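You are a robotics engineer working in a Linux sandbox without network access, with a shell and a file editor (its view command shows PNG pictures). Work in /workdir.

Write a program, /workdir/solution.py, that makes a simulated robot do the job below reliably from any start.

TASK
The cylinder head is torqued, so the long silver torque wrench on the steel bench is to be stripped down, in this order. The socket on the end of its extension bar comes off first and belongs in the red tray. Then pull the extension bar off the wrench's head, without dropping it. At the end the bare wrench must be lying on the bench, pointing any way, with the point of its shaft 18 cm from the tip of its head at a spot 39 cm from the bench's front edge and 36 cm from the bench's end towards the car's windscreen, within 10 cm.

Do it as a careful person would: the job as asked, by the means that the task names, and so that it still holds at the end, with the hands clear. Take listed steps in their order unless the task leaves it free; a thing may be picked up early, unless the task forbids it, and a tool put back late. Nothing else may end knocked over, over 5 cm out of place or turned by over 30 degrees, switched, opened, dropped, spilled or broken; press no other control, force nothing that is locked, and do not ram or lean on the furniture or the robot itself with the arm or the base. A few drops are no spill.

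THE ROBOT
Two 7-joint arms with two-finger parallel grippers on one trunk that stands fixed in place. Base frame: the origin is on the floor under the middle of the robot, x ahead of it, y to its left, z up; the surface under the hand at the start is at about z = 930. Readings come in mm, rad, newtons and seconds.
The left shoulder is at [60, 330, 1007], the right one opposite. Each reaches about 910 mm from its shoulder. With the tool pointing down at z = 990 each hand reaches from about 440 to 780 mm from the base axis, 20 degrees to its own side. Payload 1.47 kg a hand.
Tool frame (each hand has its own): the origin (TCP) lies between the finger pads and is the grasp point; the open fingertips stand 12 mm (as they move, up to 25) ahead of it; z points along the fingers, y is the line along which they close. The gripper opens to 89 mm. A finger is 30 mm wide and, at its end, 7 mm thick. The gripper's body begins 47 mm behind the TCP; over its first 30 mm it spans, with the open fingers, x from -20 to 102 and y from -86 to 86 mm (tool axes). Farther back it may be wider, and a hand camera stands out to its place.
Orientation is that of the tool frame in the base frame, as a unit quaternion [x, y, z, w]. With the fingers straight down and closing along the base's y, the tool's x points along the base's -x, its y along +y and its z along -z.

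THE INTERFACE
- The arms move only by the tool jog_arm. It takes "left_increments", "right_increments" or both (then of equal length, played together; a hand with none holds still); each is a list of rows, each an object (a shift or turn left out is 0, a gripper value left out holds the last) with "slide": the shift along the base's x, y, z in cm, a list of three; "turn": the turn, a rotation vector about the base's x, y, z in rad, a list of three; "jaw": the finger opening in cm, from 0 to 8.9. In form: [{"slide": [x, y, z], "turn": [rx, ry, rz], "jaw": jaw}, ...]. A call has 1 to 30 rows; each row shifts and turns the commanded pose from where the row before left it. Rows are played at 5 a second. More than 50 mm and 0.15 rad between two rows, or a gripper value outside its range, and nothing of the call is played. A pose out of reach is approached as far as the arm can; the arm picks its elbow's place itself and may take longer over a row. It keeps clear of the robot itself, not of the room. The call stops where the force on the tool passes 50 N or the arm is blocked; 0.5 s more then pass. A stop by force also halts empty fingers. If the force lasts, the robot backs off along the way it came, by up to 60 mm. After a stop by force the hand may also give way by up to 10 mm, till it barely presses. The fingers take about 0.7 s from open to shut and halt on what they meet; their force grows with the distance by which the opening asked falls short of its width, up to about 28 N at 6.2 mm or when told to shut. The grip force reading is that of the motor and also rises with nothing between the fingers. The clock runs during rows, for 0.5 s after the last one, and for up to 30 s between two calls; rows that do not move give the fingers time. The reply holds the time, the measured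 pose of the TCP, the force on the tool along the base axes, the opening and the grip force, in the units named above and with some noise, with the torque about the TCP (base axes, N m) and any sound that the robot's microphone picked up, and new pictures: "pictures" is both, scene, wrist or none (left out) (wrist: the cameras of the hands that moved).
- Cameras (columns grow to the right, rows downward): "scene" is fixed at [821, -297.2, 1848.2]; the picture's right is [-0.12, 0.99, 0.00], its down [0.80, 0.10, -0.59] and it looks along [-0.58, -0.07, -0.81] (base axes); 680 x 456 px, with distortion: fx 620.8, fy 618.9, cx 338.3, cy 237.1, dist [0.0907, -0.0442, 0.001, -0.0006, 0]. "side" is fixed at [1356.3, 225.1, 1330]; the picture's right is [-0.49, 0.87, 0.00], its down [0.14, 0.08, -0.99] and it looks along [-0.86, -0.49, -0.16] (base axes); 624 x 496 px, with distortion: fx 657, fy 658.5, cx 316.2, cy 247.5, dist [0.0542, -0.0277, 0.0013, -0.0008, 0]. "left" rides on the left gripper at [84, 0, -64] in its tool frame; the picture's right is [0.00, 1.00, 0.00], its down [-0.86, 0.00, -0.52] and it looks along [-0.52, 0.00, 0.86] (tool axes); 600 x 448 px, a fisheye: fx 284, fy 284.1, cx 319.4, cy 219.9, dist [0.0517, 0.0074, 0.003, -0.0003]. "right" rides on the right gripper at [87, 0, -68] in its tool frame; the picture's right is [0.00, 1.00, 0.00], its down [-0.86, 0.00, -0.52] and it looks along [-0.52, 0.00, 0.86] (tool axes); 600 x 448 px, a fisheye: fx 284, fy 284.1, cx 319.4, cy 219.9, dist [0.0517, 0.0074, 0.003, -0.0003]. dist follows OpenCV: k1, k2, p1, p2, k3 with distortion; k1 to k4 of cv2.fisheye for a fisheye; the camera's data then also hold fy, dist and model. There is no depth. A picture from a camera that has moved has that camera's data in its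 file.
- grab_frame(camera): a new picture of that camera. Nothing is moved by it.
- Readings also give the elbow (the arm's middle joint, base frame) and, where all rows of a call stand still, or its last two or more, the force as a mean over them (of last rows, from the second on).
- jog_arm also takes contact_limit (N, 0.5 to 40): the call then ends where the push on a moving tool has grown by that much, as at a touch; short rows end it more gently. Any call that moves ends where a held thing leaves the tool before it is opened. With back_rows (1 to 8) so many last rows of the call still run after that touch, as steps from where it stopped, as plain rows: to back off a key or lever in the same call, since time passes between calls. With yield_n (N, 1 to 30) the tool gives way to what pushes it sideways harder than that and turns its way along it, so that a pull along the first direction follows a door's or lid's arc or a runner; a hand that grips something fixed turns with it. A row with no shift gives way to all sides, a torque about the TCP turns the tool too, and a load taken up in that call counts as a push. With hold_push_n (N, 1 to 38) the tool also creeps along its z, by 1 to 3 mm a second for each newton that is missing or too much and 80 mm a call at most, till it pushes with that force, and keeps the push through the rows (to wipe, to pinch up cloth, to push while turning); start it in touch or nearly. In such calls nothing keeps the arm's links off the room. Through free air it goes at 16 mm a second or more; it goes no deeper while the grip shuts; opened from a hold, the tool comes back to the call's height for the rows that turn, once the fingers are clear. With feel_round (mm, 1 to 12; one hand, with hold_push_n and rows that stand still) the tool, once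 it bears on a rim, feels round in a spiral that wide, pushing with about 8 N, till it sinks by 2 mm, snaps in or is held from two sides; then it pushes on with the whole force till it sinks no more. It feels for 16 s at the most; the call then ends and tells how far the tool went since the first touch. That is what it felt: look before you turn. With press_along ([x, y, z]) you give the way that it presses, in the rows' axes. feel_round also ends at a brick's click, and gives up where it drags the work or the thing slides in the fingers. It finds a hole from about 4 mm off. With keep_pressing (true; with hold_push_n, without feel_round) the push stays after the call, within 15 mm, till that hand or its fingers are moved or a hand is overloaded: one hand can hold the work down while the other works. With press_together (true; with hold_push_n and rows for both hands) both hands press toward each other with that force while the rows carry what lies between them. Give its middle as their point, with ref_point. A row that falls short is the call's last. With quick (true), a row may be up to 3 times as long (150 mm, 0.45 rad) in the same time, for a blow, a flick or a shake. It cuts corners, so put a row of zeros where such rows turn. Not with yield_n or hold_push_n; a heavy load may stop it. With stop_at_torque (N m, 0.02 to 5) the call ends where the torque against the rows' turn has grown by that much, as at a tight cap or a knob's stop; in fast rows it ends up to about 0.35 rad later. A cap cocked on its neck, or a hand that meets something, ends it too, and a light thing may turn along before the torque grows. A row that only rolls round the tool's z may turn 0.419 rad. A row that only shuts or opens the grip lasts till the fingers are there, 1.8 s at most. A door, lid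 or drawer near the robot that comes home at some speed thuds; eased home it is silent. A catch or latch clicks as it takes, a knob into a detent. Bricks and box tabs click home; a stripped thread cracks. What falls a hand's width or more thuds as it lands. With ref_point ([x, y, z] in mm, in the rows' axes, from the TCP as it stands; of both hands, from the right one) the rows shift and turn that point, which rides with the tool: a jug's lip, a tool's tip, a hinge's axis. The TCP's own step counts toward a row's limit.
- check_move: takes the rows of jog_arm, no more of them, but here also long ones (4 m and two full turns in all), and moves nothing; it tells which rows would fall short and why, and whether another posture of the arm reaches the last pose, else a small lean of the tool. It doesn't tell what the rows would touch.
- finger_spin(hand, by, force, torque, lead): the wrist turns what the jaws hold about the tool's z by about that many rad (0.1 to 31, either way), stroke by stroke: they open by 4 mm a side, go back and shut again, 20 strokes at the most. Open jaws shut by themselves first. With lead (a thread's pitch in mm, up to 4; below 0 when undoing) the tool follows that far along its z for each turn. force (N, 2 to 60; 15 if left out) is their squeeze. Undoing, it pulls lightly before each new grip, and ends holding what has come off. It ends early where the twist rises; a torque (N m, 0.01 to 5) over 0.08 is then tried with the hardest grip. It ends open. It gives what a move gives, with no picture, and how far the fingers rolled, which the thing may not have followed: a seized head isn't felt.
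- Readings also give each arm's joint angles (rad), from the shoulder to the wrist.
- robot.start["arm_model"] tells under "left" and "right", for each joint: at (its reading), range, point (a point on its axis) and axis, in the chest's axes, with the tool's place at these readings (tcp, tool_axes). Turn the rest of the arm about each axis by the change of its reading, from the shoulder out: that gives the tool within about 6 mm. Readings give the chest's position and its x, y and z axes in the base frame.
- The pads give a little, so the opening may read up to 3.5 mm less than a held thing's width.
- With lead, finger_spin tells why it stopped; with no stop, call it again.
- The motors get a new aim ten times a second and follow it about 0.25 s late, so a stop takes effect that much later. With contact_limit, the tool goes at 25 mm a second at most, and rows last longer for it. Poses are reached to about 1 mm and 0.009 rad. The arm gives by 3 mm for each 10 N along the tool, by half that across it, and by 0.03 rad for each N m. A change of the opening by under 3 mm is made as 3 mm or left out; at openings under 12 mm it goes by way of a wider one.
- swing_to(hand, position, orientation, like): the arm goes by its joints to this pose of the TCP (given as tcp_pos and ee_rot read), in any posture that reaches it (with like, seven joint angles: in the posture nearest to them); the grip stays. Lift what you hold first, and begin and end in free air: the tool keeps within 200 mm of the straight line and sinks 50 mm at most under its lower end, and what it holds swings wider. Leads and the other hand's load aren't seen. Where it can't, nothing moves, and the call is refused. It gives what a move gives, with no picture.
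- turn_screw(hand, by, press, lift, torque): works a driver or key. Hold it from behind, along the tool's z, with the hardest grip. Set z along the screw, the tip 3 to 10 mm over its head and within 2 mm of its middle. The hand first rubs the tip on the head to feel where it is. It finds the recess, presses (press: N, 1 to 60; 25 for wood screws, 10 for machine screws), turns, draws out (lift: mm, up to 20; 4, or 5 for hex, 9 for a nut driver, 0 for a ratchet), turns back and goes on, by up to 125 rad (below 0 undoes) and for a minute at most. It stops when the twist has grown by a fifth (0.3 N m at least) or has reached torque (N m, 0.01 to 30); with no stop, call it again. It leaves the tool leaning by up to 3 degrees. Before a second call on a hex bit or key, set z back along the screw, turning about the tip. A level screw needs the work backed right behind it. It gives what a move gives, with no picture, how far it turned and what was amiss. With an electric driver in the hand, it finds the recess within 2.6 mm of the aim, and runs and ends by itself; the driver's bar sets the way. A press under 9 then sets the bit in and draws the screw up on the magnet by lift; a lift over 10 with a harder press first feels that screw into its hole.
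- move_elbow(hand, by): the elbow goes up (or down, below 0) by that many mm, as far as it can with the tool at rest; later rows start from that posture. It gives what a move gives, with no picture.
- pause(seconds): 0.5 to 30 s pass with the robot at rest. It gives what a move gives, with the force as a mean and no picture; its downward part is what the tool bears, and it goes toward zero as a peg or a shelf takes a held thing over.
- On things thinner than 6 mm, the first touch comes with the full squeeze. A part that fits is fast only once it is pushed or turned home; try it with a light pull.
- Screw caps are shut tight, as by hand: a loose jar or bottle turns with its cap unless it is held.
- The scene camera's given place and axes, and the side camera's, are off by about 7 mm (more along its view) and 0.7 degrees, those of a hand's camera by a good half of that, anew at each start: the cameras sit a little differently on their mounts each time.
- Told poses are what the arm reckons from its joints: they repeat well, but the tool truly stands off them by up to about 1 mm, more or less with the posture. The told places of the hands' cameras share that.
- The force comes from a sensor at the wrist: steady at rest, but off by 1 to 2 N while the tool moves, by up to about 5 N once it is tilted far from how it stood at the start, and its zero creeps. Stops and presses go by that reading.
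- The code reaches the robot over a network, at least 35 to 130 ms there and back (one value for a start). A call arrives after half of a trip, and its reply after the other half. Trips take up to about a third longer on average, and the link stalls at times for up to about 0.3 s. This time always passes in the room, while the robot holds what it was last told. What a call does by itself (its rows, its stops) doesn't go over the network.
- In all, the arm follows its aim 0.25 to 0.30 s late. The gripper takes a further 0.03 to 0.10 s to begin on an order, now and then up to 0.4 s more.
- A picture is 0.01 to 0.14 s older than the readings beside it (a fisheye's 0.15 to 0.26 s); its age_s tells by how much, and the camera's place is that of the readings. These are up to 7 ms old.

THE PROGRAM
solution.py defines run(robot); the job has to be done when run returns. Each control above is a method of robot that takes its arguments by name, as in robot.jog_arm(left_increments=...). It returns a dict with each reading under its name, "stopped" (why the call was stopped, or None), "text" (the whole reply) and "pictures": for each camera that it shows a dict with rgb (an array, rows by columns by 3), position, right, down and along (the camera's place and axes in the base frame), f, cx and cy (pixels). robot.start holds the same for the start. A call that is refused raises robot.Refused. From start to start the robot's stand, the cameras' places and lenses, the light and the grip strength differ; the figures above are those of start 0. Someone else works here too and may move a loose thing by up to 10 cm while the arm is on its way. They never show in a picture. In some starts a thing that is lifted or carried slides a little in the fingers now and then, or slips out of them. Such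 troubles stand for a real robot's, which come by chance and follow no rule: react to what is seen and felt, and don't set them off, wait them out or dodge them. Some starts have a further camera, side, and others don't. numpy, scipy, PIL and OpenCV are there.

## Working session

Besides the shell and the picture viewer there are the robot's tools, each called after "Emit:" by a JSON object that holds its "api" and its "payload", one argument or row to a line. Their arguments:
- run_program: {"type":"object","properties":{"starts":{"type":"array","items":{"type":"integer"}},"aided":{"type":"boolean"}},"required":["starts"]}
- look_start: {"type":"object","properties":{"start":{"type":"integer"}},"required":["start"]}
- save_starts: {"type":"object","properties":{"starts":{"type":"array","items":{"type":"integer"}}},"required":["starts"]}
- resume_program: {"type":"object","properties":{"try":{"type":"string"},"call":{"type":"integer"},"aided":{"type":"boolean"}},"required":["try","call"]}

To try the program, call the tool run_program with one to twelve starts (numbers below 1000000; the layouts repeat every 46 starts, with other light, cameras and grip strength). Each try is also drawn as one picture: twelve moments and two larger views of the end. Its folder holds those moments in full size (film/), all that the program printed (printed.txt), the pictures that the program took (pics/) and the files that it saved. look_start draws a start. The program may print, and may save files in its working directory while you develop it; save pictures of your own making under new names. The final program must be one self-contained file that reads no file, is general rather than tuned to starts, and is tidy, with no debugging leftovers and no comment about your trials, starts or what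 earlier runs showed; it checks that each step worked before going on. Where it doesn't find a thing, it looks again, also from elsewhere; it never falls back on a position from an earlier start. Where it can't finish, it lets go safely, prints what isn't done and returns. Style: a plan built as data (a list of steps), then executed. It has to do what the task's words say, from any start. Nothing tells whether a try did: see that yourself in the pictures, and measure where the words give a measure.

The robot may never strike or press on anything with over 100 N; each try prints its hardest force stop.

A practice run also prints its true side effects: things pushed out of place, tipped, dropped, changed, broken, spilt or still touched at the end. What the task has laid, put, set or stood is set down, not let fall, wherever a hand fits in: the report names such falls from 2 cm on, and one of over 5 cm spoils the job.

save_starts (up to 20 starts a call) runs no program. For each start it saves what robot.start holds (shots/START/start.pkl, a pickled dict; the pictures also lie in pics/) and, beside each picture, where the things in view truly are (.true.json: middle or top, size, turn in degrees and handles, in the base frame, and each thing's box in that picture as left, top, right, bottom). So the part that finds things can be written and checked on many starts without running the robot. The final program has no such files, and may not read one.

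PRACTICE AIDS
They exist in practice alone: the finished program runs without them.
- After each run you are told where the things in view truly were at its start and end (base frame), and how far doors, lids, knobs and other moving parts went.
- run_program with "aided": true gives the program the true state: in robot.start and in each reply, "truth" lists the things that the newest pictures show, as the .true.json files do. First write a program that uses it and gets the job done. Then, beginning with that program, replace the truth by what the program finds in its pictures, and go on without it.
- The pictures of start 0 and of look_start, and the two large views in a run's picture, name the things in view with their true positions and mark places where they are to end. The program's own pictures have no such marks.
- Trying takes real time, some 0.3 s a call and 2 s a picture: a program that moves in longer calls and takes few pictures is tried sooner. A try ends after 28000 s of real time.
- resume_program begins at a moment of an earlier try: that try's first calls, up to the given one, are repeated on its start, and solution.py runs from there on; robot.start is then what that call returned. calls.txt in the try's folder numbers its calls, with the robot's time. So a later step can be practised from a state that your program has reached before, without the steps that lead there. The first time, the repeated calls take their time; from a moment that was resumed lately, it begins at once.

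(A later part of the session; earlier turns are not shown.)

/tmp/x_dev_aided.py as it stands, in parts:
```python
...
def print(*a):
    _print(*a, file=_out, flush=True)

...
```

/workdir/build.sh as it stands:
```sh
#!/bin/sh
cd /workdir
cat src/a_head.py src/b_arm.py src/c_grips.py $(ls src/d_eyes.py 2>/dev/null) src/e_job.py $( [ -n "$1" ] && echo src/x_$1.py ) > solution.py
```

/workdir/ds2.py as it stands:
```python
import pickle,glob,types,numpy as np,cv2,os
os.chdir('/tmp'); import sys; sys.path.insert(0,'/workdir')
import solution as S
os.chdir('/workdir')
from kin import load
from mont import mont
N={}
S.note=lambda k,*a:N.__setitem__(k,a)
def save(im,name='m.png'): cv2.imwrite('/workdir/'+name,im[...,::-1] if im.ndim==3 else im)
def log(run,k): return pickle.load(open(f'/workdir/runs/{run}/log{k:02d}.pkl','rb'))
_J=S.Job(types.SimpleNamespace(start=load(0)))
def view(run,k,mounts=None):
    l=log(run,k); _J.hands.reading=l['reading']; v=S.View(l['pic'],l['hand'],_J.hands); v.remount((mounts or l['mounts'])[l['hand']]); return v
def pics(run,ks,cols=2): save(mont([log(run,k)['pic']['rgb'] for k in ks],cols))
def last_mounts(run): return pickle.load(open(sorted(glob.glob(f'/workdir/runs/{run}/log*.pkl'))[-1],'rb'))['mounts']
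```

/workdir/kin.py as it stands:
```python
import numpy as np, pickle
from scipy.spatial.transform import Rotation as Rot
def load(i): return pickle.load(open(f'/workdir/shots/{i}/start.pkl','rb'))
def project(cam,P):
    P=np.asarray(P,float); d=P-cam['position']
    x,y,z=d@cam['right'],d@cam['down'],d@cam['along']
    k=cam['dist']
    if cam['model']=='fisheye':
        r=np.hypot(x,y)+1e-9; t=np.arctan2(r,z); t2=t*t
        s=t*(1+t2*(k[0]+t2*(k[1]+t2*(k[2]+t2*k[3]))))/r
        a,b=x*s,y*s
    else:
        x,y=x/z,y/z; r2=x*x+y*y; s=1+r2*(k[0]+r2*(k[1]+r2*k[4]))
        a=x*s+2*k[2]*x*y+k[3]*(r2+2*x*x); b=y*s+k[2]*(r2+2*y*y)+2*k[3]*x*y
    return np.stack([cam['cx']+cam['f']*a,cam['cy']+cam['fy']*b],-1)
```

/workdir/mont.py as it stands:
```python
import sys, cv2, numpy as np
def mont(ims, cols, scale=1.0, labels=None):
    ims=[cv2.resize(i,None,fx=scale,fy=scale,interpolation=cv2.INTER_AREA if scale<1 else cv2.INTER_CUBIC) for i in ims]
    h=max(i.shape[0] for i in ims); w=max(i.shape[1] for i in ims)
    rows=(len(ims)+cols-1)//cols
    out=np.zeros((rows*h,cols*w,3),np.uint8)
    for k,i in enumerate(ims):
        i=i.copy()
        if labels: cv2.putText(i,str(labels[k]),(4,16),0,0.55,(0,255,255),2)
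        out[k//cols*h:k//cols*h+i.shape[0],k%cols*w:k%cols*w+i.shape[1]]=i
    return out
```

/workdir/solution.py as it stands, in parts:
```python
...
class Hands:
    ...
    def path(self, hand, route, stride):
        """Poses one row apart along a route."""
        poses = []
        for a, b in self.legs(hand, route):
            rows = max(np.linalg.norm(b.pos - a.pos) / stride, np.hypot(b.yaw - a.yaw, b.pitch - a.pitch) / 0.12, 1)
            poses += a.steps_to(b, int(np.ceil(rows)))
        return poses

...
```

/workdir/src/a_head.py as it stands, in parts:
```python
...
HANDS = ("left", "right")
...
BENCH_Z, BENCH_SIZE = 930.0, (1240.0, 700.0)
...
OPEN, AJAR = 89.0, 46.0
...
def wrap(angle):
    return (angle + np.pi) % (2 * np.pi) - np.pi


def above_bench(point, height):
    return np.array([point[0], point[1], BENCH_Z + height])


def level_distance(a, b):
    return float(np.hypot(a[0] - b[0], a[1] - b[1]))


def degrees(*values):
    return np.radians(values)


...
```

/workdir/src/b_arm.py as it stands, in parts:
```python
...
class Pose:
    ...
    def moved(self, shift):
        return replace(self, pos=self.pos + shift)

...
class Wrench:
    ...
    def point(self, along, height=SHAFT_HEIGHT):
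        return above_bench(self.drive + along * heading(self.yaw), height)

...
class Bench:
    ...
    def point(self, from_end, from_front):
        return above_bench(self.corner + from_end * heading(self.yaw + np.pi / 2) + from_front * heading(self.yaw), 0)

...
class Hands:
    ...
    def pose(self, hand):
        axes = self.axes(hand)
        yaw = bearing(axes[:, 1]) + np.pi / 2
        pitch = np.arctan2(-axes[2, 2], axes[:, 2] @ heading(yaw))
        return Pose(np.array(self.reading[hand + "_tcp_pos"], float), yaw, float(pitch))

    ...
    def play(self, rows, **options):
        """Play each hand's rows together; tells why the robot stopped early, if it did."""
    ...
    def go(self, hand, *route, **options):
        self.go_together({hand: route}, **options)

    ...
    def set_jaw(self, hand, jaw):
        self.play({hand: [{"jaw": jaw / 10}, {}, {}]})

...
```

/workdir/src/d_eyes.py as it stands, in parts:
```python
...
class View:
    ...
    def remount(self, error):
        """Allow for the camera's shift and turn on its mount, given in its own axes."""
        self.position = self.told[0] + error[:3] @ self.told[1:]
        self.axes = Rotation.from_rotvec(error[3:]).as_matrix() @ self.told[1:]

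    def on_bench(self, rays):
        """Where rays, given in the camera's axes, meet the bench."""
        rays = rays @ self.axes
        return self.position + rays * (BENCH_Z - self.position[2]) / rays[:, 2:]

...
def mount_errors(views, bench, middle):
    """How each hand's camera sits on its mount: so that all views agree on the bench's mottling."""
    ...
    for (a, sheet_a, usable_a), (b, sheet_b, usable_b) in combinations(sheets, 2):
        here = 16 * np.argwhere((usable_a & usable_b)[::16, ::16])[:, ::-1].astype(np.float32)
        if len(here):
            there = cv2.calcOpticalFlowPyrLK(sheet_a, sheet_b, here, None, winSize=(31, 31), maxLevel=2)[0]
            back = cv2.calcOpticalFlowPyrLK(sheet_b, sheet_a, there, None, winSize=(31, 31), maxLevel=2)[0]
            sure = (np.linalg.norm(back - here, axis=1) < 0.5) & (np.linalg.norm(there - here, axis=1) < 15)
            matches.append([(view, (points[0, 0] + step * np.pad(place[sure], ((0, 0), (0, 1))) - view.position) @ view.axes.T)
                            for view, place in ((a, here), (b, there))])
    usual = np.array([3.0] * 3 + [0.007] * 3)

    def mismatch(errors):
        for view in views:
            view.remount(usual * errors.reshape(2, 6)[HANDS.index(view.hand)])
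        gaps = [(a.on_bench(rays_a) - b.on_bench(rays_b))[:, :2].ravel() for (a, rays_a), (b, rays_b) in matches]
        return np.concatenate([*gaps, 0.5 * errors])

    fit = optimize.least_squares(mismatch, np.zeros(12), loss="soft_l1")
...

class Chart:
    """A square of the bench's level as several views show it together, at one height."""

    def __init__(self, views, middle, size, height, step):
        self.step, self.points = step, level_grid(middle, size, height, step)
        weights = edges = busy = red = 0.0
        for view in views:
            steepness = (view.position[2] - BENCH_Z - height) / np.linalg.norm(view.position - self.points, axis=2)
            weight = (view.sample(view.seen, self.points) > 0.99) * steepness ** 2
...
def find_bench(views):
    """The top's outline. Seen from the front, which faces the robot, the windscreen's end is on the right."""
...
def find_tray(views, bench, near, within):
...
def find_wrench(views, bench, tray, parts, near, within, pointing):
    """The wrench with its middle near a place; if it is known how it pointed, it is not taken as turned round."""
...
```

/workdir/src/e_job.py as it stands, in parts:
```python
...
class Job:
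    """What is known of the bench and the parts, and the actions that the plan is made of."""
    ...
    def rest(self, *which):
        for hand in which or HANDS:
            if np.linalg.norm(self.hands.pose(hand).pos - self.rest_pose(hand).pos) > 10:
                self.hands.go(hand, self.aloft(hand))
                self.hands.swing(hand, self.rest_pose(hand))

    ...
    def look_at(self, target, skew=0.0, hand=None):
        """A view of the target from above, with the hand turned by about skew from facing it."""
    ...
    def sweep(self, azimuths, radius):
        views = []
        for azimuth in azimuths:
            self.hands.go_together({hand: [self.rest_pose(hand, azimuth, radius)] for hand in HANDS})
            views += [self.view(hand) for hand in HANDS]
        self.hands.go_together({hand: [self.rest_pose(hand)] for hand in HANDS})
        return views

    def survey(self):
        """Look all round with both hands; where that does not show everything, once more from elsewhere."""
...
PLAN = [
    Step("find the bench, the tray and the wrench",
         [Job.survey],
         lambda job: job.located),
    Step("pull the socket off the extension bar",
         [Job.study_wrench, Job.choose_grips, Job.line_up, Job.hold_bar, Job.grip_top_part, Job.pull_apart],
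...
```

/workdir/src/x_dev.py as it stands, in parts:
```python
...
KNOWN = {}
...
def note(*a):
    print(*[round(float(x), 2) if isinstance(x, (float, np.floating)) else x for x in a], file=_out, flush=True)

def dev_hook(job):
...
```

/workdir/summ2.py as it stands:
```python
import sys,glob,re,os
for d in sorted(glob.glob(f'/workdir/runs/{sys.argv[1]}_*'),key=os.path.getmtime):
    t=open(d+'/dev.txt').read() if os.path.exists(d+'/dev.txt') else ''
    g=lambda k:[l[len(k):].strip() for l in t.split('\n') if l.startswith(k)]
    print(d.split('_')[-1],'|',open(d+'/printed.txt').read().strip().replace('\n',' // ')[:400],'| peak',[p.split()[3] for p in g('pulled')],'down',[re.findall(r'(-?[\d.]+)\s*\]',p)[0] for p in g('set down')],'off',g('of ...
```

```bash
cd /workdir && cp solution.py /tmp/sol_013.py && grep -v "  pic" runs/013_start110/dev.txt | head -36; python summ2.py 013; cat > /tmp/t.py <<'E'
import sys; sys.path.insert(0,'/workdir')
from ds2 import *
pics('013_start110',range(6),3)
E
python /tmp/t.py
```

```text
-- 0 survey
bench 1.57
tray 1.14
shaft 0.47
wrench 0.12 [ 439.01 -747.23] 44.06
bench 0.63
tray 1.23
shaft 0.78
wrench 0.16 [ 386.43 -418.97] -135.65
-- 51 back_off
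-- 51 survey
bench 0.85
tray 0.63
bench 0.74
tray 0.76
shaft 0.6
wrench 0.2 [-26.94 731.6 ] 54.4
-- 100 back_off
-- 100 survey
bench 0.64
tray 0.5
bench 1.57
tray 1.63
shaft 0.98
wrench 0.34 [ 425.54 -427.33] -135.71
survey [ 393.85 -671.34  930.  ] [ 229.29 -429.18  930.  ] [ 425.54 -427.33  930.  ]
-- 149 back_off
-- 149 study_wrench
shaft 1.0
wrench 0.54 [ 424.26 -427.4 ] -135.03
-- 166 choose_grips
grips left [-28.   4.] 0.07 right [-75.  90.] 0.0
-- 166 line_up
unmoved 1.8
-- 184 hold_bar
-- 190 grip_top_part
start108 | Done. | peak ['21.6', '20.6'] down ['0.1', '-0.1'] off ['13.23'] short 0
start106 | Done. | peak ['21.0', '22.9'] down ['-0.2', '-0.8'] off ['29.41'] short 0
start111 | Done. | peak ['19.4', '21.5'] down ['-0.3', '0.1'] off ['29.88'] short 0
start109 | Done. | peak ['24.5', '22.7'] down ['-1.1', '-0.9'] off ['20.2'] short 0
start107 | Done. | peak ['20.2', '23.4'] down ['-0.5', '-0.5'] off ['22.86'] short 0
start110 | survey: the bench, the tray and the wrench were not all found // survey: the bench, the tray and the wrench were not all found // Done. | peak ['17.4', '22.8'] down ['-1.1', '1.5'] off ['15.23'] short 0
```

View /workdir/m.png

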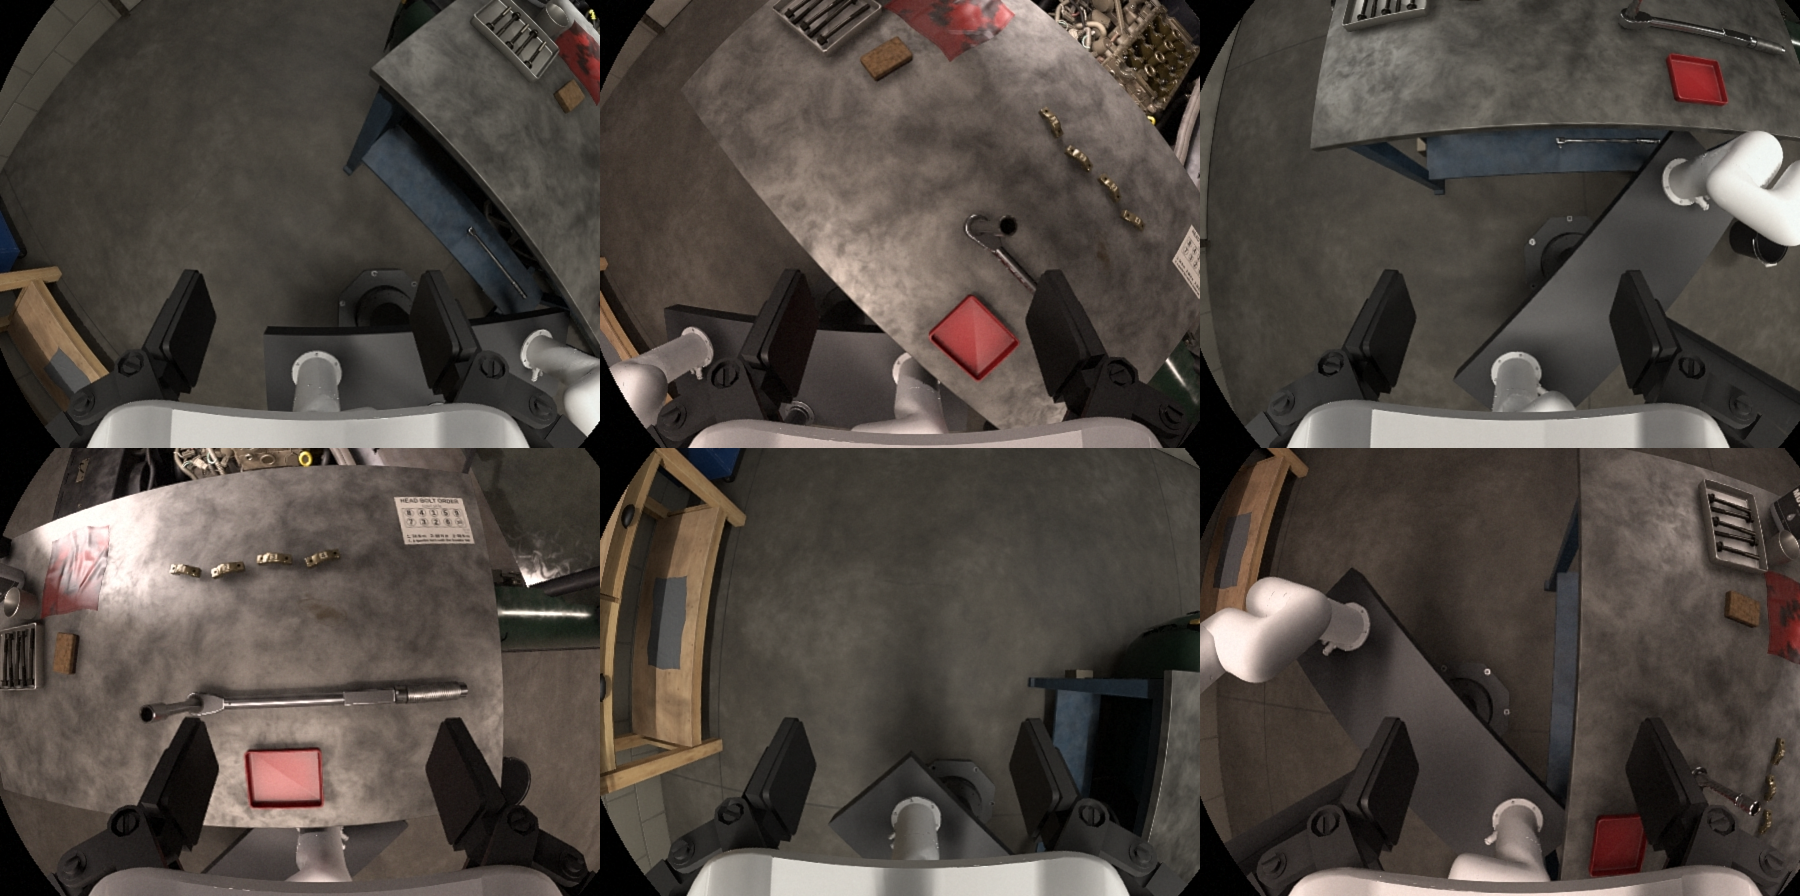

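```bash
cd /workdir && cat > /tmp/t.py <<'E'
import sys; sys.path.insert(0,'/workdir')
from ds2 import *
np.set_printoptions(precision=2,suppress=True,linewidth=200)
f=lambda e:np.r_[e[:3],np.degrees(e[3:])]
run='013_start110'
for k in (7,15,21,29,35,43,55):
    try: m=log(run,k)['mounts']; print(k,f(m['left']),f(m['right']))
    except Exception as e: pass
for d in sorted(glob.glob('/workdir/runs/01[23]_*')):
    r=d.split('/')[-1]; a,b=log(r,6)['mounts'],last_mounts(r)
    print(r[9:].ljust(7),f(a['left']),f(a['right']),'|',f(b['left']),f(b['right']))
E
python /tmp/t.py
```

```text
7 [120.05 -28.73 123.81  -0.02  -0.05  -0.42] [  1.8  101.23 128.41   0.33  -0.21  -0.37]
15 [ 133.49 -110.49   95.69    7.77    5.95    7.92] [ 0.75 51.15 57.72  0.22 -0.11  0.08]
21 [ 110.19 -103.64  117.7    10.69    5.65    8.14] [-36.27   0.68  65.53   4.06  -0.26   3.81]
29 [ 47.48  -3.62 105.95  -0.5   -0.18  10.29] [ 0.84 -7.93 93.1   0.4   7.03 10.49]
35 [0. 0. 0. 0. 0. 0.] [0. 0. 0. 0. 0. 0.]
43 [ 4.9   2.16 -3.32 -0.07 -0.24 -0.08] [-0.63  3.26  6.09  0.27 -0.17  0.15]
55 [ 3.89  2.31 -3.23 -0.11 -0.28 -0.04] [-1.05  2.15  5.32  0.31 -0.18  0.19]
1006    [-1.81 -2.05  2.54 -0.18  0.35  0.31] [-0.47  2.74  3.12 -0.34  0.31  0.5 ] | [-1.83 -4.02  1.65 -0.05  0.36  0.27] [-0.01  2.41  2.81 -0.32  0.3   0.43]
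103     [-0.28  2.24 -3.72  0.09  0.43 -0.14] [-0.82  4.4  -4.16  0.11  0.33 -0.2 ] | [ 0.07  0.01 -4.7   0.26  0.43 -0.23] [-0.21  4.72 -3.83  0.1   0.34 -0.27]
104     [ 3.54  0.3  -0.65  0.36  0.39  0.74] [ 0.03  3.63  6.64 -0.17 -0.13 -0.11] | [-0.87  1.45  0.61  0.26  0.16  0.61] [-1.42  2.47  5.58 -0.12 -0.13  0.1 ]
105     [ 0.99 -2.51 -4.84 -0.3   0.24  0.34] [ 1.7   1.27 -5.23  0.01  0.27  0.04] | [ 0.93 -3.   -4.57 -0.21  0.2   0.28] [ 1.44  1.81 -4.81 -0.01  0.27  0.03]
2007    [ 1.85  2.29 -3.45 -0.3   0.14  0.14] [-1.49  3.28 -4.36 -0.19 -0.13 -0.1 ] | [ 2.86  2.93 -2.74 -0.32  0.15  0.06] [-1.45  5.04 -3.16 -0.27 -0.11 -0.09]
271828  [-1.2   5.43  2.75  0.38  0.13 -0.1 ] [ 3.77  1.21  0.36 -0.    0.11  0.01] | [-0.79  2.69  1.84  0.58  0.13 -0.2 ] [ 4.52  1.51  0.59 -0.01  0.11 -0.1 ]
30008   [ 3.88  0.52  0.11 -0.01  0.23  0.04] [ 4.8   1.48  9.78 -0.43  0.07 -0.27] | [ 3.18 -0.62 -0.53  0.09  0.21  0.11] [ 4.05  0.    8.49 -0.3  -0.01 -0.28]
3141    [ 4.28  1.68 -4.   -0.33  0.03 -0.07] [ 6.64  0.22 -1.32 -0.08  0.03 -0.33] | [ 2.75 -0.27 -5.41 -0.23  0.02  0.14] [ 5.16 -2.95 -4.58  0.17 -0.14 -0.36]
400009  [ 4.48 -3.37  1.    0.13 -0.11  0.21] [ 3.05  1.48 -0.7  -0.51  0.24  0.12] | [ 4.59 -4.45  0.66  0.22 -0.11  0.2 ] [ 3.19  1.61 -0.48 -0.51  0.25  0.1 ]
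51234   [-0.12  0.02  0.43 -0.18  0.12  0.08] [ 2.72 -1.43 -4.39  0.49  0.2   0.36] | [-1.11 -2.1  -0.53 -0.06  0.06  0.04] [ 3.29 -2.28 -5.01  0.54  0.2   0.28]
777     [ 5.99  2.91  2.01 -0.53  0.08  0.14] [ 0.68  1.02 -7.52  0.04 -0.4  -0.33] | [ 5.29  3.91  2.85 -0.57  0.04  0.17] [ 0.06  0.97 -7.32  0.06 -0.4  -0.25]
98765   [ 1.27 -1.17 -0.47 -0.31  0.06  0.21] [-2.4   5.66  0.75 -0.15 -0.09 -0.11] | [ 1.32  2.18 -1.24 -0.53  0.16  0.42] [-3.24  3.41 -1.   -0.06 -0.1  -0.02]
106     [  2.43   2.86 -10.95   0.02  -0.41  -0.11] [ 2.    1.07  5.24  0.23 -0.02  0.03] | [  1.8    3.13 -10.76  -0.02  -0.43  -0.1 ] [ 1.94  0.86  5.08  0.24 -0.01  0.03]
107     [21.79  0.02  8.71 -0.26  0.65 -0.22] [-2.03 13.82  3.86  0.14  0.13 -0.21] | [ 3.89  5.82 -0.91 -0.37 -0.04 -0.15] [-4.33  3.59 -7.72  0.27  0.17  0.18]
108     [ 1.14  1.92  7.29  0.01 -0.05 -0.12] [ 1.76  4.71  0.62 -0.08 -0.35 -0.13] | [ 0.9   1.69  7.37  0.03 -0.07 -0.11] [ 1.73  5.2   0.68 -0.13 -0.35 -0.14]
109     [ 2.05  9.51 -3.95 -0.43 -0.41 -0.01] [ 2.87  4.12 -1.69 -0.24  0.31  0.16] | [ 1.65 11.01 -2.92 -0.5  -0.42  0.05] [ 1.27  3.59 -1.81 -0.18  0.27  0.27]
110     [120.05 -28.73 123.81  -0.02  -0.05  -0.42] [  1.8  101.23 128.41   0.33  -0.21  -0.37] | [ 4.47  3.13 -3.02 -0.17 -0.25 -0.01] [-1.08  1.97  5.38  0.34 -0.18  0.18]
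111     [ 4.67  2.6   0.2   0.28 -0.22  0.24] [ 0.45  2.41  3.87 -0.07  0.09 -0.2 ] | [ 4.93  1.44 -0.67  0.32 -0.23  0.19] [ 0.37  4.05  3.98 -0.21  0.05 -0.33]
```

```bash
cd /workdir && python - <<'E'
p='src/d_eyes.py'; s=open(p).read()
a=s.index("    usual = np.array([3.0] * 3"); b=s.index("class Chart:")
s=s[:a]+'''    usual = np.array([3.0] * 3 + [0.006] * 3)

    def mismatch(errors, soft):
        """The gaps count as angles, so that drawing the cameras nearer gains nothing; wide ones count less."""
        for view in views:
            view.remount(usual * errors.reshape(2, 6)[HANDS.index(view.hand)])
        gaps = np.concatenate([[], *((a.on_bench(rays_a) - b.on_bench(rays_b))[:, :2].ravel()
                                     / (a.position[2] + b.position[2] - 2 * BENCH_Z) for (a, rays_a), (b, rays_b) in matches)])
        return np.concatenate([np.sign(gaps) * soft * np.sqrt(np.log1p((800 * gaps / soft) ** 2)), errors])

    errors = np.zeros(12)
    for soft in (5.0, 1.0):
        errors = optimize.least_squares(mismatch, errors, args=(soft,), bounds=(-5, 5)).x
    mismatch(errors, soft)
    return dict(zip(HANDS, usual * errors.reshape(2, 6)))


'''+s[b:]
open(p,'w').write(s)
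E
./build.sh; cat > /tmp/t.py <<'E'
import sys; sys.path.insert(0,'/workdir')
from ds2 import *
import time
np.set_printoptions(precision=1,suppress=True,linewidth=200)
f=lambda e:np.r_[e[:3],np.degrees(e[3:])*10]
Z={h:np.zeros(6) for h in S.HANDS}
TRUE={'A':(425,-427),'B':(601.5,49),'C':(355.5,495.5)}
from multiprocessing import Pool
def one(d):
    r=d.split('/')[-1]; V=[view(r,k,Z) for k in range(6)]
    b=S.find_bench(V); t=time.time(); e=S.mount_errors(V,b,b.spot); t=time.time()-t
    tr=S.find_tray(V,b,b.middle,620); w=S.find_wrench(V,b,tr,[S.BAR,S.SOCKET],b.middle,470,None)
    err=lambda w:min(S.level_distance(w.drive,p) for p in TRUE.values())
    s=f"{r[9:].ljust(7)} {t:.1f} {f(e['left'])} {f(e['right'])} {N['wrench'][0]:.2f} {err(w):.1f}"
    ks=(6,7,8) if '110' not in r else (36,37,38)
    V2=[view(r,k,Z) for k in ks]; e=S.mount_errors(V+V2,b,w.point(159)); w=S.find_wrench(V2,b,tr,[S.BAR,S.SOCKET],w.point(230),150,w.yaw)
    return s+f" | {f(e[V2[0].hand])} {N['wrench'][0]:.2f} {err(w):.1f}"
with Pool(2) as p:
    for s in p.map(one,sorted(glob.glob('/workdir/runs/01[23]_*'))): print(s)
E
OMP_NUM_THREADS=1 python /tmp/t.py
```

```text
multiprocessing.pool.RemoteTraceback: 
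"""
Traceback (most recent call last):
  File "/tmp/t.py", line 17, in one
    return s+f" | {f(e[V2[0].hand])} {N['wrench'][0]:.2f} {err(w):.1f}"
                                                           ~~~^^^
  File "/tmp/t.py", line 13, in <lambda>
    err=lambda w:min(S.level_distance(w.drive,p) for p in TRUE.values())
                 ~~~^^^^^^^^^^^^^^^^^^^^^^^^^^^^^^^^^^^^^^^^^^^^^^^^^^^^
  File "/tmp/t.py", line 13, in <genexpr>
    err=lambda w:min(S.level_distance(w.drive,p) for p in TRUE.values())
                                      ^^^^^^^
AttributeError: 'NoneType' object has no attribute 'drive'
"""

The above exception was the direct cause of the following exception:

Traceback (most recent call last):
  File "/tmp/t.py", line 19, in <module>
    for s in p.map(one,sorted(glob.glob('/workdir/runs/01[23]_*'))): print(s)
             ~~~~~^^^^^^^^^^^^^^^^^^^^^^^^^^^^^^^^^^^^^^^^^^^^^^^^^
AttributeError: 'NoneType' object has no attribute 'drive'
```

```bash
cd /workdir && sed -i 's/err=lambda w:min/err=lambda w:-1 if w is None else min/' /tmp/t.py && OMP_NUM_THREADS=1 python /tmp/t.py; grep -nE "^--|pic" runs/013_start110/dev.txt | tr '\n' ' ' | cut -c1-1200
```

```text
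1006    0.4 [-1.8 -2.2  2.4 -1.7  3.5  3.1] [-0.4  2.7  3.1 -3.3  3.1  4.9] 0.47 0.7 | [-1.9 -3.8  1.6 -0.6  3.4  2.6] 0.47 1.7
103     0.4 [-0.3  2.2 -3.7  0.9  4.3 -1.4] [-0.8  4.4 -4.2  1.1  3.3 -2. ] 0.46 0.5 | [-0.1  0.4 -4.6  2.2  4.3 -2.2] 0.48 1.3
104     0.3 [-2.3  0.9 -1.1  0.9  2.5  4. ] [ 1.   0.7  3.  -1.7 -1.4 -2.7] 0.41 2.8 | [-1.2  2.6  5.3 -1.3 -1.   1.3] 0.50 1.0
105     0.4 [ 1.  -2.4 -4.8 -3.1  2.4  3.3] [ 1.7  1.4 -5.1 -0.   2.7  0.4] 0.37 4.0 | [ 1.6 -2.7 -4.5 -2.5  2.6  2.8] 0.53 1.9
2007    0.3 [ 1.8  2.2 -3.5 -3.   1.3  1.4] [-1.5  3.2 -4.4 -1.8 -1.3 -1. ] 0.48 0.5 | [ 2.6  2.9 -2.8 -3.1  1.4  0.6] 0.51 1.0
271828  0.4 [-1.2  5.3  2.7  3.9  1.3 -1. ] [ 3.8  1.2  0.3 -0.   1.1  0.1] 0.49 1.4 | [-0.6  2.9  1.8  5.5  1.4 -2.2] 0.50 1.4
30008   0.4 [ 3.5  0.6  0.2 -0.2  2.3  0.9] [ 3.9  0.5  8.8 -3.3  0.  -2.7] 0.40 2.4 | [ 3.3 -0.4 -0.5  0.5  2.2  1.3] 0.52 0.6
3141    0.3 [ 4.1  1.7 -3.9 -3.3  0.3 -0.5] [ 6.2 -0.1 -1.7 -0.4 -0.  -3.2] 0.40 2.6 | [ 2.6 -0.2 -5.5 -2.6  0.1  1.4] 0.53 1.7
400009  0.4 [ 4.4 -3.3  1.   1.2 -1.1  2.2] [ 3.   1.4 -0.8 -5.   2.4  1.2] 0.48 2.1 | [ 4.4 -4.6  0.7  2.3 -1.2  1.8] 0.49 2.0
51234   0.4 [-0.1 -0.   0.4 -1.8  1.2  0.8] [ 2.7 -1.3 -4.4  4.9  2.   3.6] 0.47 1.6 | [-1.3 -2.2 -0.5 -0.6  0.5  0.5] 0.50 3.0
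777     0.4 [ 6.   2.8  2.  -5.2  0.8  1.4] [ 0.7  1.  -7.5  0.4 -4.  -3.4] 0.47 1.8 | [ 5.4  3.5  2.8 -5.4  0.4  1.7] 0.50 1.2
98765   0.3 [-0.7 -1.3 -1.9 -3.2  0.5  1.5] [-2.1  4.1 -1.1 -1.5 -0.9 -1.5] 0.44 0.6 | [-3.2  3.6 -1.1 -0.7 -0.9 -0.1] 0.53 0.8
106     0.4 [  2.4   2.9 -10.9   0.2  -4.1  -1. ] [ 2.   1.   5.2  2.3 -0.2  0.3] 0.47 1.7 | [  1.4   2.8 -10.8   0.3  -4.5  -1. ] 0.49 1.9
107     0.4 [ 3.4  0.6 -0.4 -0.9 -1.1 -4.5] [-3.3  5.5 -6.6  1.5  1.5  0. ] 0.43 1.2 | [-4.4  4.  -7.9  2.2  1.5  1.8] 0.55 0.2
108     0.3 [ 1.   1.9  7.2  0.1 -0.5 -1. ] [ 1.8  4.   0.3 -0.3 -3.5 -1.1] 0.37 4.1 | [ 0.8  2.1  7.4 -0.  -0.6 -0.9] 0.53 1.0
109     0.4 [ 2.1  9.2 -4.1 -4.1 -4.1 -0.1] [ 2.9  4.  -1.7 -2.4  3.1  1.5] 0.47 2.5 | [ 1.2  9.3 -4.2 -4.1 -4.2  0.6] 0.48 1.7
110     0.3 [ 1.6  1.6 -4.  -2.2 -3.  -2.5] [ 0.7  1.   3.2  2.7 -1.7 -0.2] 0.44 2.5 | [ 4.4  0.5 -4.4  0.6 -2.4 -1.4] 0.44 -1.0
111     0.3 [ 4.5  2.6  0.2  2.8 -2.2  2.7] [ 0.2  1.8  3.4 -0.1  0.7 -1.9] 0.34 3.5 | [ 4.8  1.1 -0.7  3.7 -2.5  1.8] 0.47 0.6
1:-- 0 survey 2:   pic 0 left 3:   pic 1 right 4:   pic 2 left 5:   pic 3 right 6:   pic 4 left 7:   pic 5 right 12:   pic 6 left 13:   pic 7 right 14:   pic 8 left 15:   pic 9 right 16:   pic 10 left 17:   pic 11 right 18:   pic 12 left 19:   pic 13 right 24:-- 51 back_off 25:-- 51 survey 26:   pic 14 left 27:   pic 15 right 28:   pic 16 left 29:   pic 17 right 30:   pic 18 left 31:   pic 19 right 34:   pic 20 left 35:   pic 21 right 36:   pic 22 left 37:   pic 23 right 38:   pic 24 left 39:   pic 25 right 40:   pic 26 left 41:   pic 27 right 46:-- 100 back_off 47:-- 100 survey 48:   pic 28 left 49:   pic 29 right 50:   pic 30 left 51:   pic 31 right 52:   pic 32 left 53:   pic 33 right 56:   pic 34 left 57:   pic 35 right 58:   pic 36 left 59:   pic 37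 right 60:   pic 38 left 61:   pic 39 right 62:   pic 40 left 63:   pic 41 right 69:-- 149 back_off 70:-- 149 study_wrench 71:   pic 42 right 72:   pic 43 right 73:   pic 44 right 76:-- 166 choose_grips 78:-- 166 line_up 79:   pic 45 left 80:   pic 46 right 82:-- 184 hold_bar 83:-- 190 grip_top_part 85:-- 195 pull_apart 87:-- 214 back_off 88:-- 214 put_socket 89:   pic 47 right 93:-- 226 look_in_tray 94:   pic 48 right 97:-- 234 bac
```

```bash
cd /workdir && cat > /tmp/t.py <<'E'
import sys; sys.path.insert(0,'/workdir')
from ds2 import *
Z={h:np.zeros(6) for h in S.HANDS}
from multiprocessing import Pool
def one(d):
    r=d.split('/')[-1]; V=[view(r,k,Z) for k in range(6)]
    b=S.find_bench(V); e=S.mount_errors(V,b,b.spot)
    tr=S.find_tray(V,b,b.middle,620); w=S.find_wrench(V,b,tr,[S.BAR,S.SOCKET],b.middle,470,None); a=N['wrench'][0]
    S.find_wrench(V,b,tr,[S.BAR,S.SOCKET],b.middle,470,w.yaw+np.pi); s=f"{r[9:].ljust(7)} {np.degrees(S.wrap(w.yaw)):.0f} {a:.2f} {N['wrench'][0]:.2f}"
    if '110' in r: return s
    V2=[view(r,k,Z) for k in (6,7,8)]; e=S.mount_errors(V+V2,b,w.point(159))
    for y in (w.yaw,w.yaw+np.pi):
        S.find_wrench(V2,b,tr,[S.BAR,S.SOCKET],w.point(230),150,y); s+=f" | {N['wrench'][0]:.2f}"
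    return s
with Pool(2) as p:
    for s in p.map(one,sorted(glob.glob('/workdir/runs/01[23]_*'))): print(s)
E
OMP_NUM_THREADS=1 python /tmp/t.py
```

```text
1006    -90 0.47 0.15 | 0.47 | 0.29
103     -90 0.46 0.19 | 0.48 | 0.30
104     -136 0.41 0.16 | 0.50 | 0.29
105     -45 0.37 0.15 | 0.53 | 0.19
2007    -90 0.48 0.20 | 0.51 | 0.32
271828  -90 0.49 0.19 | 0.50 | 0.31
30008   -45 0.40 0.18 | 0.52 | 0.19
3141    -45 0.40 0.18 | 0.53 | 0.20
400009  -90 0.48 0.19 | 0.49 | 0.29
51234   -90 0.47 0.19 | 0.50 | 0.32
777     -90 0.47 0.19 | 0.50 | 0.32
98765   -136 0.44 0.15 | 0.53 | 0.32
106     -90 0.47 0.19 | 0.49 | 0.31
107     -136 0.43 0.15 | 0.55 | 0.32
108     -45 0.37 0.17 | 0.53 | 0.18
109     -90 0.47 0.19 | 0.48 | 0.31
110     -136 0.44 0.15
111     -45 0.34 0.16 | 0.47 | 0.16
```

```bash
cd /workdir && cat > src/x_drop.py <<'E'
E
cat src/x_dev.py > src/x_drop.py; cat >> src/x_drop.py <<'E'

def run(robot):
    import os
    job = Job(robot); dev_hook(job); hands = job.hands
    note("cwd", os.getcwd())
    rng = np.random.default_rng(int(abs(robot.start["pictures"]["scene"]["position"][0]) * 10))
    job.survey()
    for a in PLAN[1].actions: a(job)
    hand = job.pull.hand; now = hands.pose(hand)
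    s = rng.choice([0.3, 0.5, 0.9, 1.1])
    to = above_bench(now.pos + s * (job.tray.middle - now.pos), 190)
    hands.go(hand, now.moved(0.5 * (to - now.pos) * [1, 1, 0]), stride=25)
    rows = hands.rows(hand, hands.path(hand, [replace(now, pos=to)], 15), None)
    rows[max(len(rows) - 3, 0)]["jaw"] = 2.9
    hands.play({hand: rows}); hands.set_jaw(hand, OPEN); job.carried = None
    robot.pause(seconds=3)
    job.rest()
    note("sweep"); job.sweep(degrees(0, -48, 48), 330)
    p = np.array(KNOWN["socket"]["centre"]); note("socket", s, KNOWN["socket"])
    if abs(p[2] - 945) < 25:
        for skew in degrees(0, -70, 70): job.look_at(above_bench(p, 0), skew)
E
./build.sh drop
```

```text
(no output)
```

Emit:
{"api": "run_program", "payload": {
  "starts": [0,1,2,3,4,5,6,7,8,9,10,11],
  "aided": true
}}

```text
start 0: the program ran to its end; ended at 134 s after 82 calls; force stops 0; side effects: socket was dropped, not set down; picture: runs/014_start0/film.png
truly, at the start (base frame, mm): extension bar middle [425.0, -426.0, 1024.0], turned -135.0 degrees; socket middle [425.0, -427.0, 1091.0], turned -135.0 degrees; red tray middle [230.0, -428.0, 941.0], turned -135.0 degrees; torque wrench middle [315.0, -534.0, 956.0], turned -135.0 degrees; steel bench middle top [389.0, -672.0, 930.0], turned -135.0 degrees; cam bearing cap middle [551.0, -629.0, 941.0], turned -126.0 degrees; cam bearing cap middle [499.0, -696.0, 941.0], turned -139.0 degrees; cam bearing cap middle [617.0, -575.0, 941.0], turned -149.0 degrees; cam bearing cap middle [436.0, -754.0, 941.0], turned -118.0 degrees; torque wrench grip middle [145.0, -704.0, 947.0], turned to 360.0 degrees (shut 0.0, open 2448.0)
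truly, at the end (base frame, mm): extension bar middle [426.0, -427.0, 1024.0], turned -135.0 degrees; socket middle [275.0, -429.0, 953.0], turned -131.0 degrees; red tray middle [232.0, -430.0, 941.0], turned -136.0 degrees; torque wrench middle [316.0, -535.0, 956.0], turned -135.0 degrees; steel bench middle top [389.0, -672.0, 930.0], turned -135.0 degrees; torque wrench grip middle [145.0, -704.0, 947.0], turned to 360.0 degrees (shut 0.0, open 2448.0); cam bearing cap middle [436.0, -754.0, 941.0], turned -118.0 degrees
truly, parts that move: torque wrench grip turns from 0 (shut) to 2448 (open) degrees: 360 at the start, 360 to 360 on the way, 360 at the end

start 1: the program ran to its end; ended at 132 s after 82 calls; force stops 0; side effects: socket was dropped, not set down; picture: runs/014_start1/film.png
truly, at the start (base frame, mm): extension bar middle [355.0, 495.0, 1024.0], turned -45.0 degrees; socket middle [356.0, 496.0, 1091.0], turned -45.0 degrees; red tray middle [357.0, 302.0, 941.0], turned -46.0 degrees; torque wrench middle [463.0, 386.0, 956.0], turned -45.0 degrees; steel bench middle top [601.0, 460.0, 930.0], turned -45.0 degrees
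truly, at the end (base frame, mm): extension bar middle [357.0, 497.0, 1024.0], turned -45.0 degrees; socket middle [359.0, 319.0, 953.0], turned -45.0 degrees; red tray middle [357.0, 302.0, 941.0], turned -46.0 degrees; torque wrench middle [464.0, 387.0, 956.0], turned -45.0 degrees; steel bench middle top [601.0, 460.0, 930.0], turned -45.0 degrees; torque wrench grip middle [634.0, 216.0, 947.0], turned to 360.0 degrees (shut 0.0, open 2448.0)
truly, parts that move: torque wrench grip turns from 0 (shut) to 2448 (open) degrees: 360 at the start, 360 to 360 on the way, 360 at the end

start 2: the program ran to its end; ended at 136 s after 82 calls; force stops 0; side effects: none; picture: runs/014_start2/film.png
truly, at the start (base frame, mm): extension bar middle [601.0, 49.0, 1024.0], turned -90.0 degrees; socket middle [602.0, 49.0, 1091.0], turned -90.0 degrees; red tray middle [465.0, -90.0, 941.0], turned -90.0 degrees; torque wrench middle [600.0, -105.0, 956.0], turned -90.0 degrees; steel bench middle top [750.0, -150.0, 930.0], turned -90.0 degrees; torque wrench grip middle [600.0, -346.0, 947.0], turned to 360.0 degrees (shut 0.0, open 2448.0)
truly, at the end (base frame, mm): extension bar middle [605.0, 49.0, 1024.0], turned -90.0 degrees; socket middle [475.0, 136.0, 941.0], turned -22.0 degrees; red tray middle [465.0, -90.0, 941.0], turned -90.0 degrees; torque wrench middle [603.0, -105.0, 956.0], turned -90.0 degrees; steel bench middle top [750.0, -150.0, 930.0], turned -90.0 degrees; torque wrench grip middle [601.0, -346.0, 947.0], turned to 360.0 degrees (shut 0.0, open 2448.0)
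truly, parts that move: torque wrench grip turns from 0 (shut) to 2448 (open) degrees: 360 at the start, 360 to 360 on the way, 360 at the end

start 3: the program ran to its end; ended at 128 s after 73 calls; force stops 0; side effects: socket on the floor; picture: runs/014_start3/film.png
truly, at the start (base frame, mm): extension bar middle [425.0, -426.0, 1024.0], turned -135.0 degrees; socket middle [425.0, -427.0, 1091.0], turned -135.0 degrees; red tray middle [230.0, -428.0, 941.0], turned -135.0 degrees; torque wrench middle [315.0, -534.0, 956.0], turned -135.0 degrees; steel bench middle top [389.0, -672.0, 930.0], turned -135.0 degrees
truly, at the end (base frame, mm): extension bar middle [426.0, -427.0, 1024.0], turned -135.0 degrees; socket middle [1006.0, -173.0, 11.0], turned -49.0 degrees; red tray middle [230.0, -428.0, 941.0], turned -135.0 degrees; torque wrench middle [316.0, -534.0, 956.0], turned -135.0 degrees; steel bench middle top [389.0, -672.0, 930.0], turned -135.0 degrees
truly, parts that move: torque wrench grip turns from 0 (shut) to 2448 (open) degrees: 360 at the start, 360 to 360 on the way, 360 at the end

start 4: the program ran to its end; ended at 131 s after 82 calls; force stops 0; side effects: socket was dropped, not set down; picture: runs/014_start4/film.png
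truly, at the start (base frame, mm): extension bar middle [355.0, 495.0, 1024.0], turned -45.0 degrees; socket middle [356.0, 496.0, 1091.0], turned -45.0 degrees; red tray middle [358.0, 302.0, 941.0], turned -46.0 degrees; torque wrench middle [463.0, 386.0, 956.0], turned -45.0 degrees; steel bench middle top [601.0, 460.0, 930.0], turned -45.0 degrees
truly, at the end (base frame, mm): extension bar middle [356.0, 497.0, 1024.0], turned -45.0 degrees; socket middle [357.0, 350.0, 953.0], turned -45.0 degrees; red tray middle [358.0, 302.0, 941.0], turned -46.0 degrees; torque wrench middle [464.0, 387.0, 956.0], turned -45.0 degrees; steel bench middle top [601.0, 460.0, 930.0], turned -45.0 degrees; torque wrench grip middle [634.0, 216.0, 947.0], turned to 360.0 degrees (shut 0.0, open 2448.0)
truly, parts that move: torque wrench grip turns from 0 (shut) to 2448 (open) degrees: 360 at the start, 360 to 360 on the way, 360 at the end

start 5: the program ran to its end; ended at 138 s after 82 calls; force stops 0; side effects: socket was dropped, not set down; picture: runs/014_start5/film.png
truly, at the start (base frame, mm): extension bar middle [601.0, 49.0, 1024.0], turned -90.0 degrees; socket middle [602.0, 49.0, 1091.0], turned -90.0 degrees; red tray middle [465.0, -90.0, 941.0], turned -90.0 degrees; torque wrench middle [600.0, -105.0, 956.0], turned -90.0 degrees; steel bench middle top [750.0, -150.0, 930.0], turned -90.0 degrees; torque wrench grip middle [600.0, -346.0, 947.0], turned to 360.0 degrees (shut 0.0, open 2448.0)
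truly, at the end (base frame, mm): extension bar middle [605.0, 49.0, 1024.0], turned -90.0 degrees; socket middle [470.0, -81.0, 953.0], turned -95.0 degrees; red tray middle [465.0, -90.0, 941.0], turned -90.0 degrees; torque wrench middle [602.0, -105.0, 956.0], turned -90.0 degrees; steel bench middle top [750.0, -150.0, 930.0], turned -90.0 degrees; torque wrench grip middle [601.0, -346.0, 947.0], turned to 360.0 degrees (shut 0.0, open 2448.0)
truly, parts that move: torque wrench grip turns from 0 (shut) to 2448 (open) degrees: 360 at the start, 360 to 360 on the way, 360 at the end

start 6: the program ran to its end; ended at 134 s after 81 calls; force stops 0; side effects: socket was dropped, not set down; picture: runs/014_start6/film.png
truly, at the start (base frame, mm): extension bar middle [425.0, -426.0, 1024.0], turned -135.0 degrees; socket middle [425.0, -427.0, 1091.0], turned -135.0 degrees; red tray middle [230.0, -428.0, 941.0], turned -135.0 degrees; torque wrench middle [315.0, -534.0, 956.0], turned -135.0 degrees; steel bench middle top [389.0, -672.0, 930.0], turned -135.0 degrees
truly, at the end (base frame, mm): extension bar middle [426.0, -427.0, 1024.0], turned -135.0 degrees; socket middle [367.0, -387.0, 942.0], turned 117.0 degrees; red tray middle [230.0, -428.0, 941.0], turned -135.0 degrees; torque wrench middle [316.0, -534.0, 956.0], turned -135.0 degrees; steel bench middle top [389.0, -672.0, 930.0], turned -135.0 degrees; torque wrench grip middle [145.0, -704.0, 947.0], turned to 360.0 degrees (shut 0.0, open 2448.0); cam bearing cap middle [551.0, -629.0, 941.0], turned -126.0 degrees; cam bearing cap middle [499.0, -696.0, 941.0], turned -139.0 degrees; cam bearing cap middle [436.0, -754.0, 941.0], turned -118.0 degrees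; cam bearing cap middle [617.0, -575.0, 941.0], turned -149.0 degrees
truly, parts that move: torque wrench grip turns from 0 (shut) to 2448 (open) degrees: 360 at the start, 360 to 360 on the way, 360 at the end

start 7: the program ran to its end; ended at 131 s after 82 calls; force stops 0; side effects: none; picture: runs/014_start7/film.png
truly, at the start (base frame, mm): extension bar middle [355.0, 495.0, 1024.0], turned -45.0 degrees; socket middle [356.0, 496.0, 1091.0], turned -45.0 degrees; red tray middle [355.0, 306.0, 941.0], turned -47.0 degrees; torque wrench middle [463.0, 386.0, 956.0], turned -45.0 degrees; steel bench middle top [601.0, 460.0, 930.0], turned -45.0 degrees
truly, at the end (base frame, mm): extension bar middle [355.0, 496.0, 1024.0], turned -45.0 degrees; socket middle [452.0, 321.0, 941.0], turned 105.0 degrees; red tray middle [352.0, 301.0, 941.0], turned -46.0 degrees; torque wrench middle [463.0, 386.0, 956.0], turned -45.0 degrees; steel bench middle top [601.0, 460.0, 930.0], turned -45.0 degrees; torque wrench grip middle [633.0, 216.0, 947.0], turned to 360.0 degrees (shut 0.0, open 2448.0)
truly, parts that move: torque wrench grip turns from 0 (shut) to 2448 (open) degrees: 360 at the start, 360 to 360 on the way, 360 at the end

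start 8: the program ran to its end; ended at 124 s after 76 calls; force stops 0; side effects: none; picture: runs/014_start8/film.png
truly, at the start (base frame, mm): extension bar middle [601.0, 49.0, 1024.0], turned -90.0 degrees; socket middle [602.0, 49.0, 1091.0], turned -90.0 degrees; red tray middle [465.0, -90.0, 941.0], turned -90.0 degrees; torque wrench middle [600.0, -105.0, 956.0], turned -90.0 degrees; steel bench middle top [750.0, -150.0, 930.0], turned -90.0 degrees
truly, at the end (base frame, mm): extension bar middle [607.0, 49.0, 1024.0], turned -91.0 degrees; socket middle [182.0, -83.0, 57.0], turned -78.0 degrees; red tray middle [465.0, -90.0, 941.0], turned -90.0 degrees; torque wrench middle [604.0, -105.0, 956.0], turned -91.0 degrees; steel bench middle top [750.0, -150.0, 930.0], turned -90.0 degrees; torque wrench grip middle [601.0, -346.0, 947.0], turned to 360.0 degrees (shut 0.0, open 2448.0)
truly, parts that move: torque wrench grip turns from 0 (shut) to 2448 (open) degrees: 360 at the start, 360 to 360 on the way, 360 at the end

start 9: the program ran to its end; ended at 130 s after 81 calls; force stops 0; side effects: socket was dropped, not set down; picture: runs/014_start9/film.png
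truly, at the start (base frame, mm): extension bar middle [425.0, -426.0, 1024.0], turned -135.0 degrees; socket middle [425.0, -427.0, 1091.0], turned -135.0 degrees; red tray middle [230.0, -428.0, 941.0], turned -135.0 degrees; torque wrench middle [315.0, -534.0, 956.0], turned -135.0 degrees; steel bench middle top [389.0, -672.0, 930.0], turned -135.0 degrees
truly, at the end (base frame, mm): extension bar middle [425.0, -427.0, 1024.0], turned -135.0 degrees; socket middle [287.0, -444.0, 941.0], turned -60.0 degrees; red tray middle [217.0, -418.0, 941.0], turned -129.0 degrees; torque wrench middle [315.0, -535.0, 956.0], turned -135.0 degrees; steel bench middle top [389.0, -672.0, 930.0], turned -135.0 degrees; torque wrench grip middle [144.0, -705.0, 947.0], turned to 360.0 degrees (shut 0.0, open 2448.0); cam bearing cap middle [436.0, -754.0, 941.0], turned -118.0 degrees; cam bearing cap middle [499.0, -696.0, 941.0], turned -139.0 degrees
truly, parts that move: torque wrench grip turns from 0 (shut) to 2448 (open) degrees: 360 at the start, 360 to 360 on the way, 360 at the end

start 10: the program ran to its end; ended at 133 s after 82 calls; force stops 0; side effects: none; picture: runs/014_start10/film.png
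truly, at the start (base frame, mm): extension bar middle [355.0, 495.0, 1024.0], turned -45.0 degrees; socket middle [356.0, 496.0, 1091.0], turned -45.0 degrees; red tray middle [356.0, 305.0, 941.0], turned -47.0 degrees; torque wrench middle [463.0, 386.0, 956.0], turned -45.0 degrees; steel bench middle top [601.0, 460.0, 930.0], turned -45.0 degrees; cam bearing cap middle [558.0, 622.0, 941.0], turned -36.0 degrees; cam bearing cap middle [504.0, 688.0, 941.0], turned -59.0 degrees; cam bearing cap middle [626.0, 569.0, 941.0], turned -49.0 degrees; cam bearing cap middle [684.0, 507.0, 941.0], turned -28.0 degrees; torque wrench grip middle [633.0, 215.0, 947.0], turned to 360.0 degrees (shut 0.0, open 2448.0)
truly, at the end (base frame, mm): extension bar middle [357.0, 497.0, 1024.0], turned -45.0 degrees; socket middle [505.0, 65.0, 942.0], turned 28.0 degrees; red tray middle [356.0, 306.0, 941.0], turned -47.0 degrees; torque wrench middle [464.0, 387.0, 956.0], turned -45.0 degrees; steel bench middle top [601.0, 460.0, 930.0], turned -45.0 degrees; torque wrench grip middle [634.0, 216.0, 947.0], turned to 360.0 degrees (shut 0.0, open 2448.0)
truly, parts that move: torque wrench grip turns from 0 (shut) to 2448 (open) degrees: 360 at the start, 360 to 360 on the way, 360 at the end

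start 11: the program ran to its end; ended at 137 s after 84 calls; force stops 0; side effects: socket was dropped, not set down; picture: runs/014_start11/film.png
truly, at the start (base frame, mm): extension bar middle [601.0, 49.0, 1024.0], turned -90.0 degrees; socket middle [602.0, 49.0, 1091.0], turned -90.0 degrees; red tray middle [465.0, -90.0, 941.0], turned -90.0 degrees; torque wrench middle [600.0, -105.0, 956.0], turned -90.0 degrees; steel bench middle top [750.0, -150.0, 930.0], turned -90.0 degrees
truly, at the end (base frame, mm): extension bar middle [604.0, 49.0, 1024.0], turned -90.0 degrees; socket middle [434.0, -71.0, 945.0], turned 53.0 degrees; red tray middle [451.0, -84.0, 941.0], turned -83.0 degrees; torque wrench middle [602.0, -105.0, 956.0], turned -90.0 degrees; steel bench middle top [750.0, -150.0, 930.0], turned -90.0 degrees; torque wrench grip middle [600.0, -346.0, 947.0], turned to 360.0 degrees (shut 0.0, open 2448.0)
truly, parts that move: torque wrench grip turns from 0 (shut) to 2448 (open) degrees: 360 at the start, 360 to 360 on the way, 360 at the end
```

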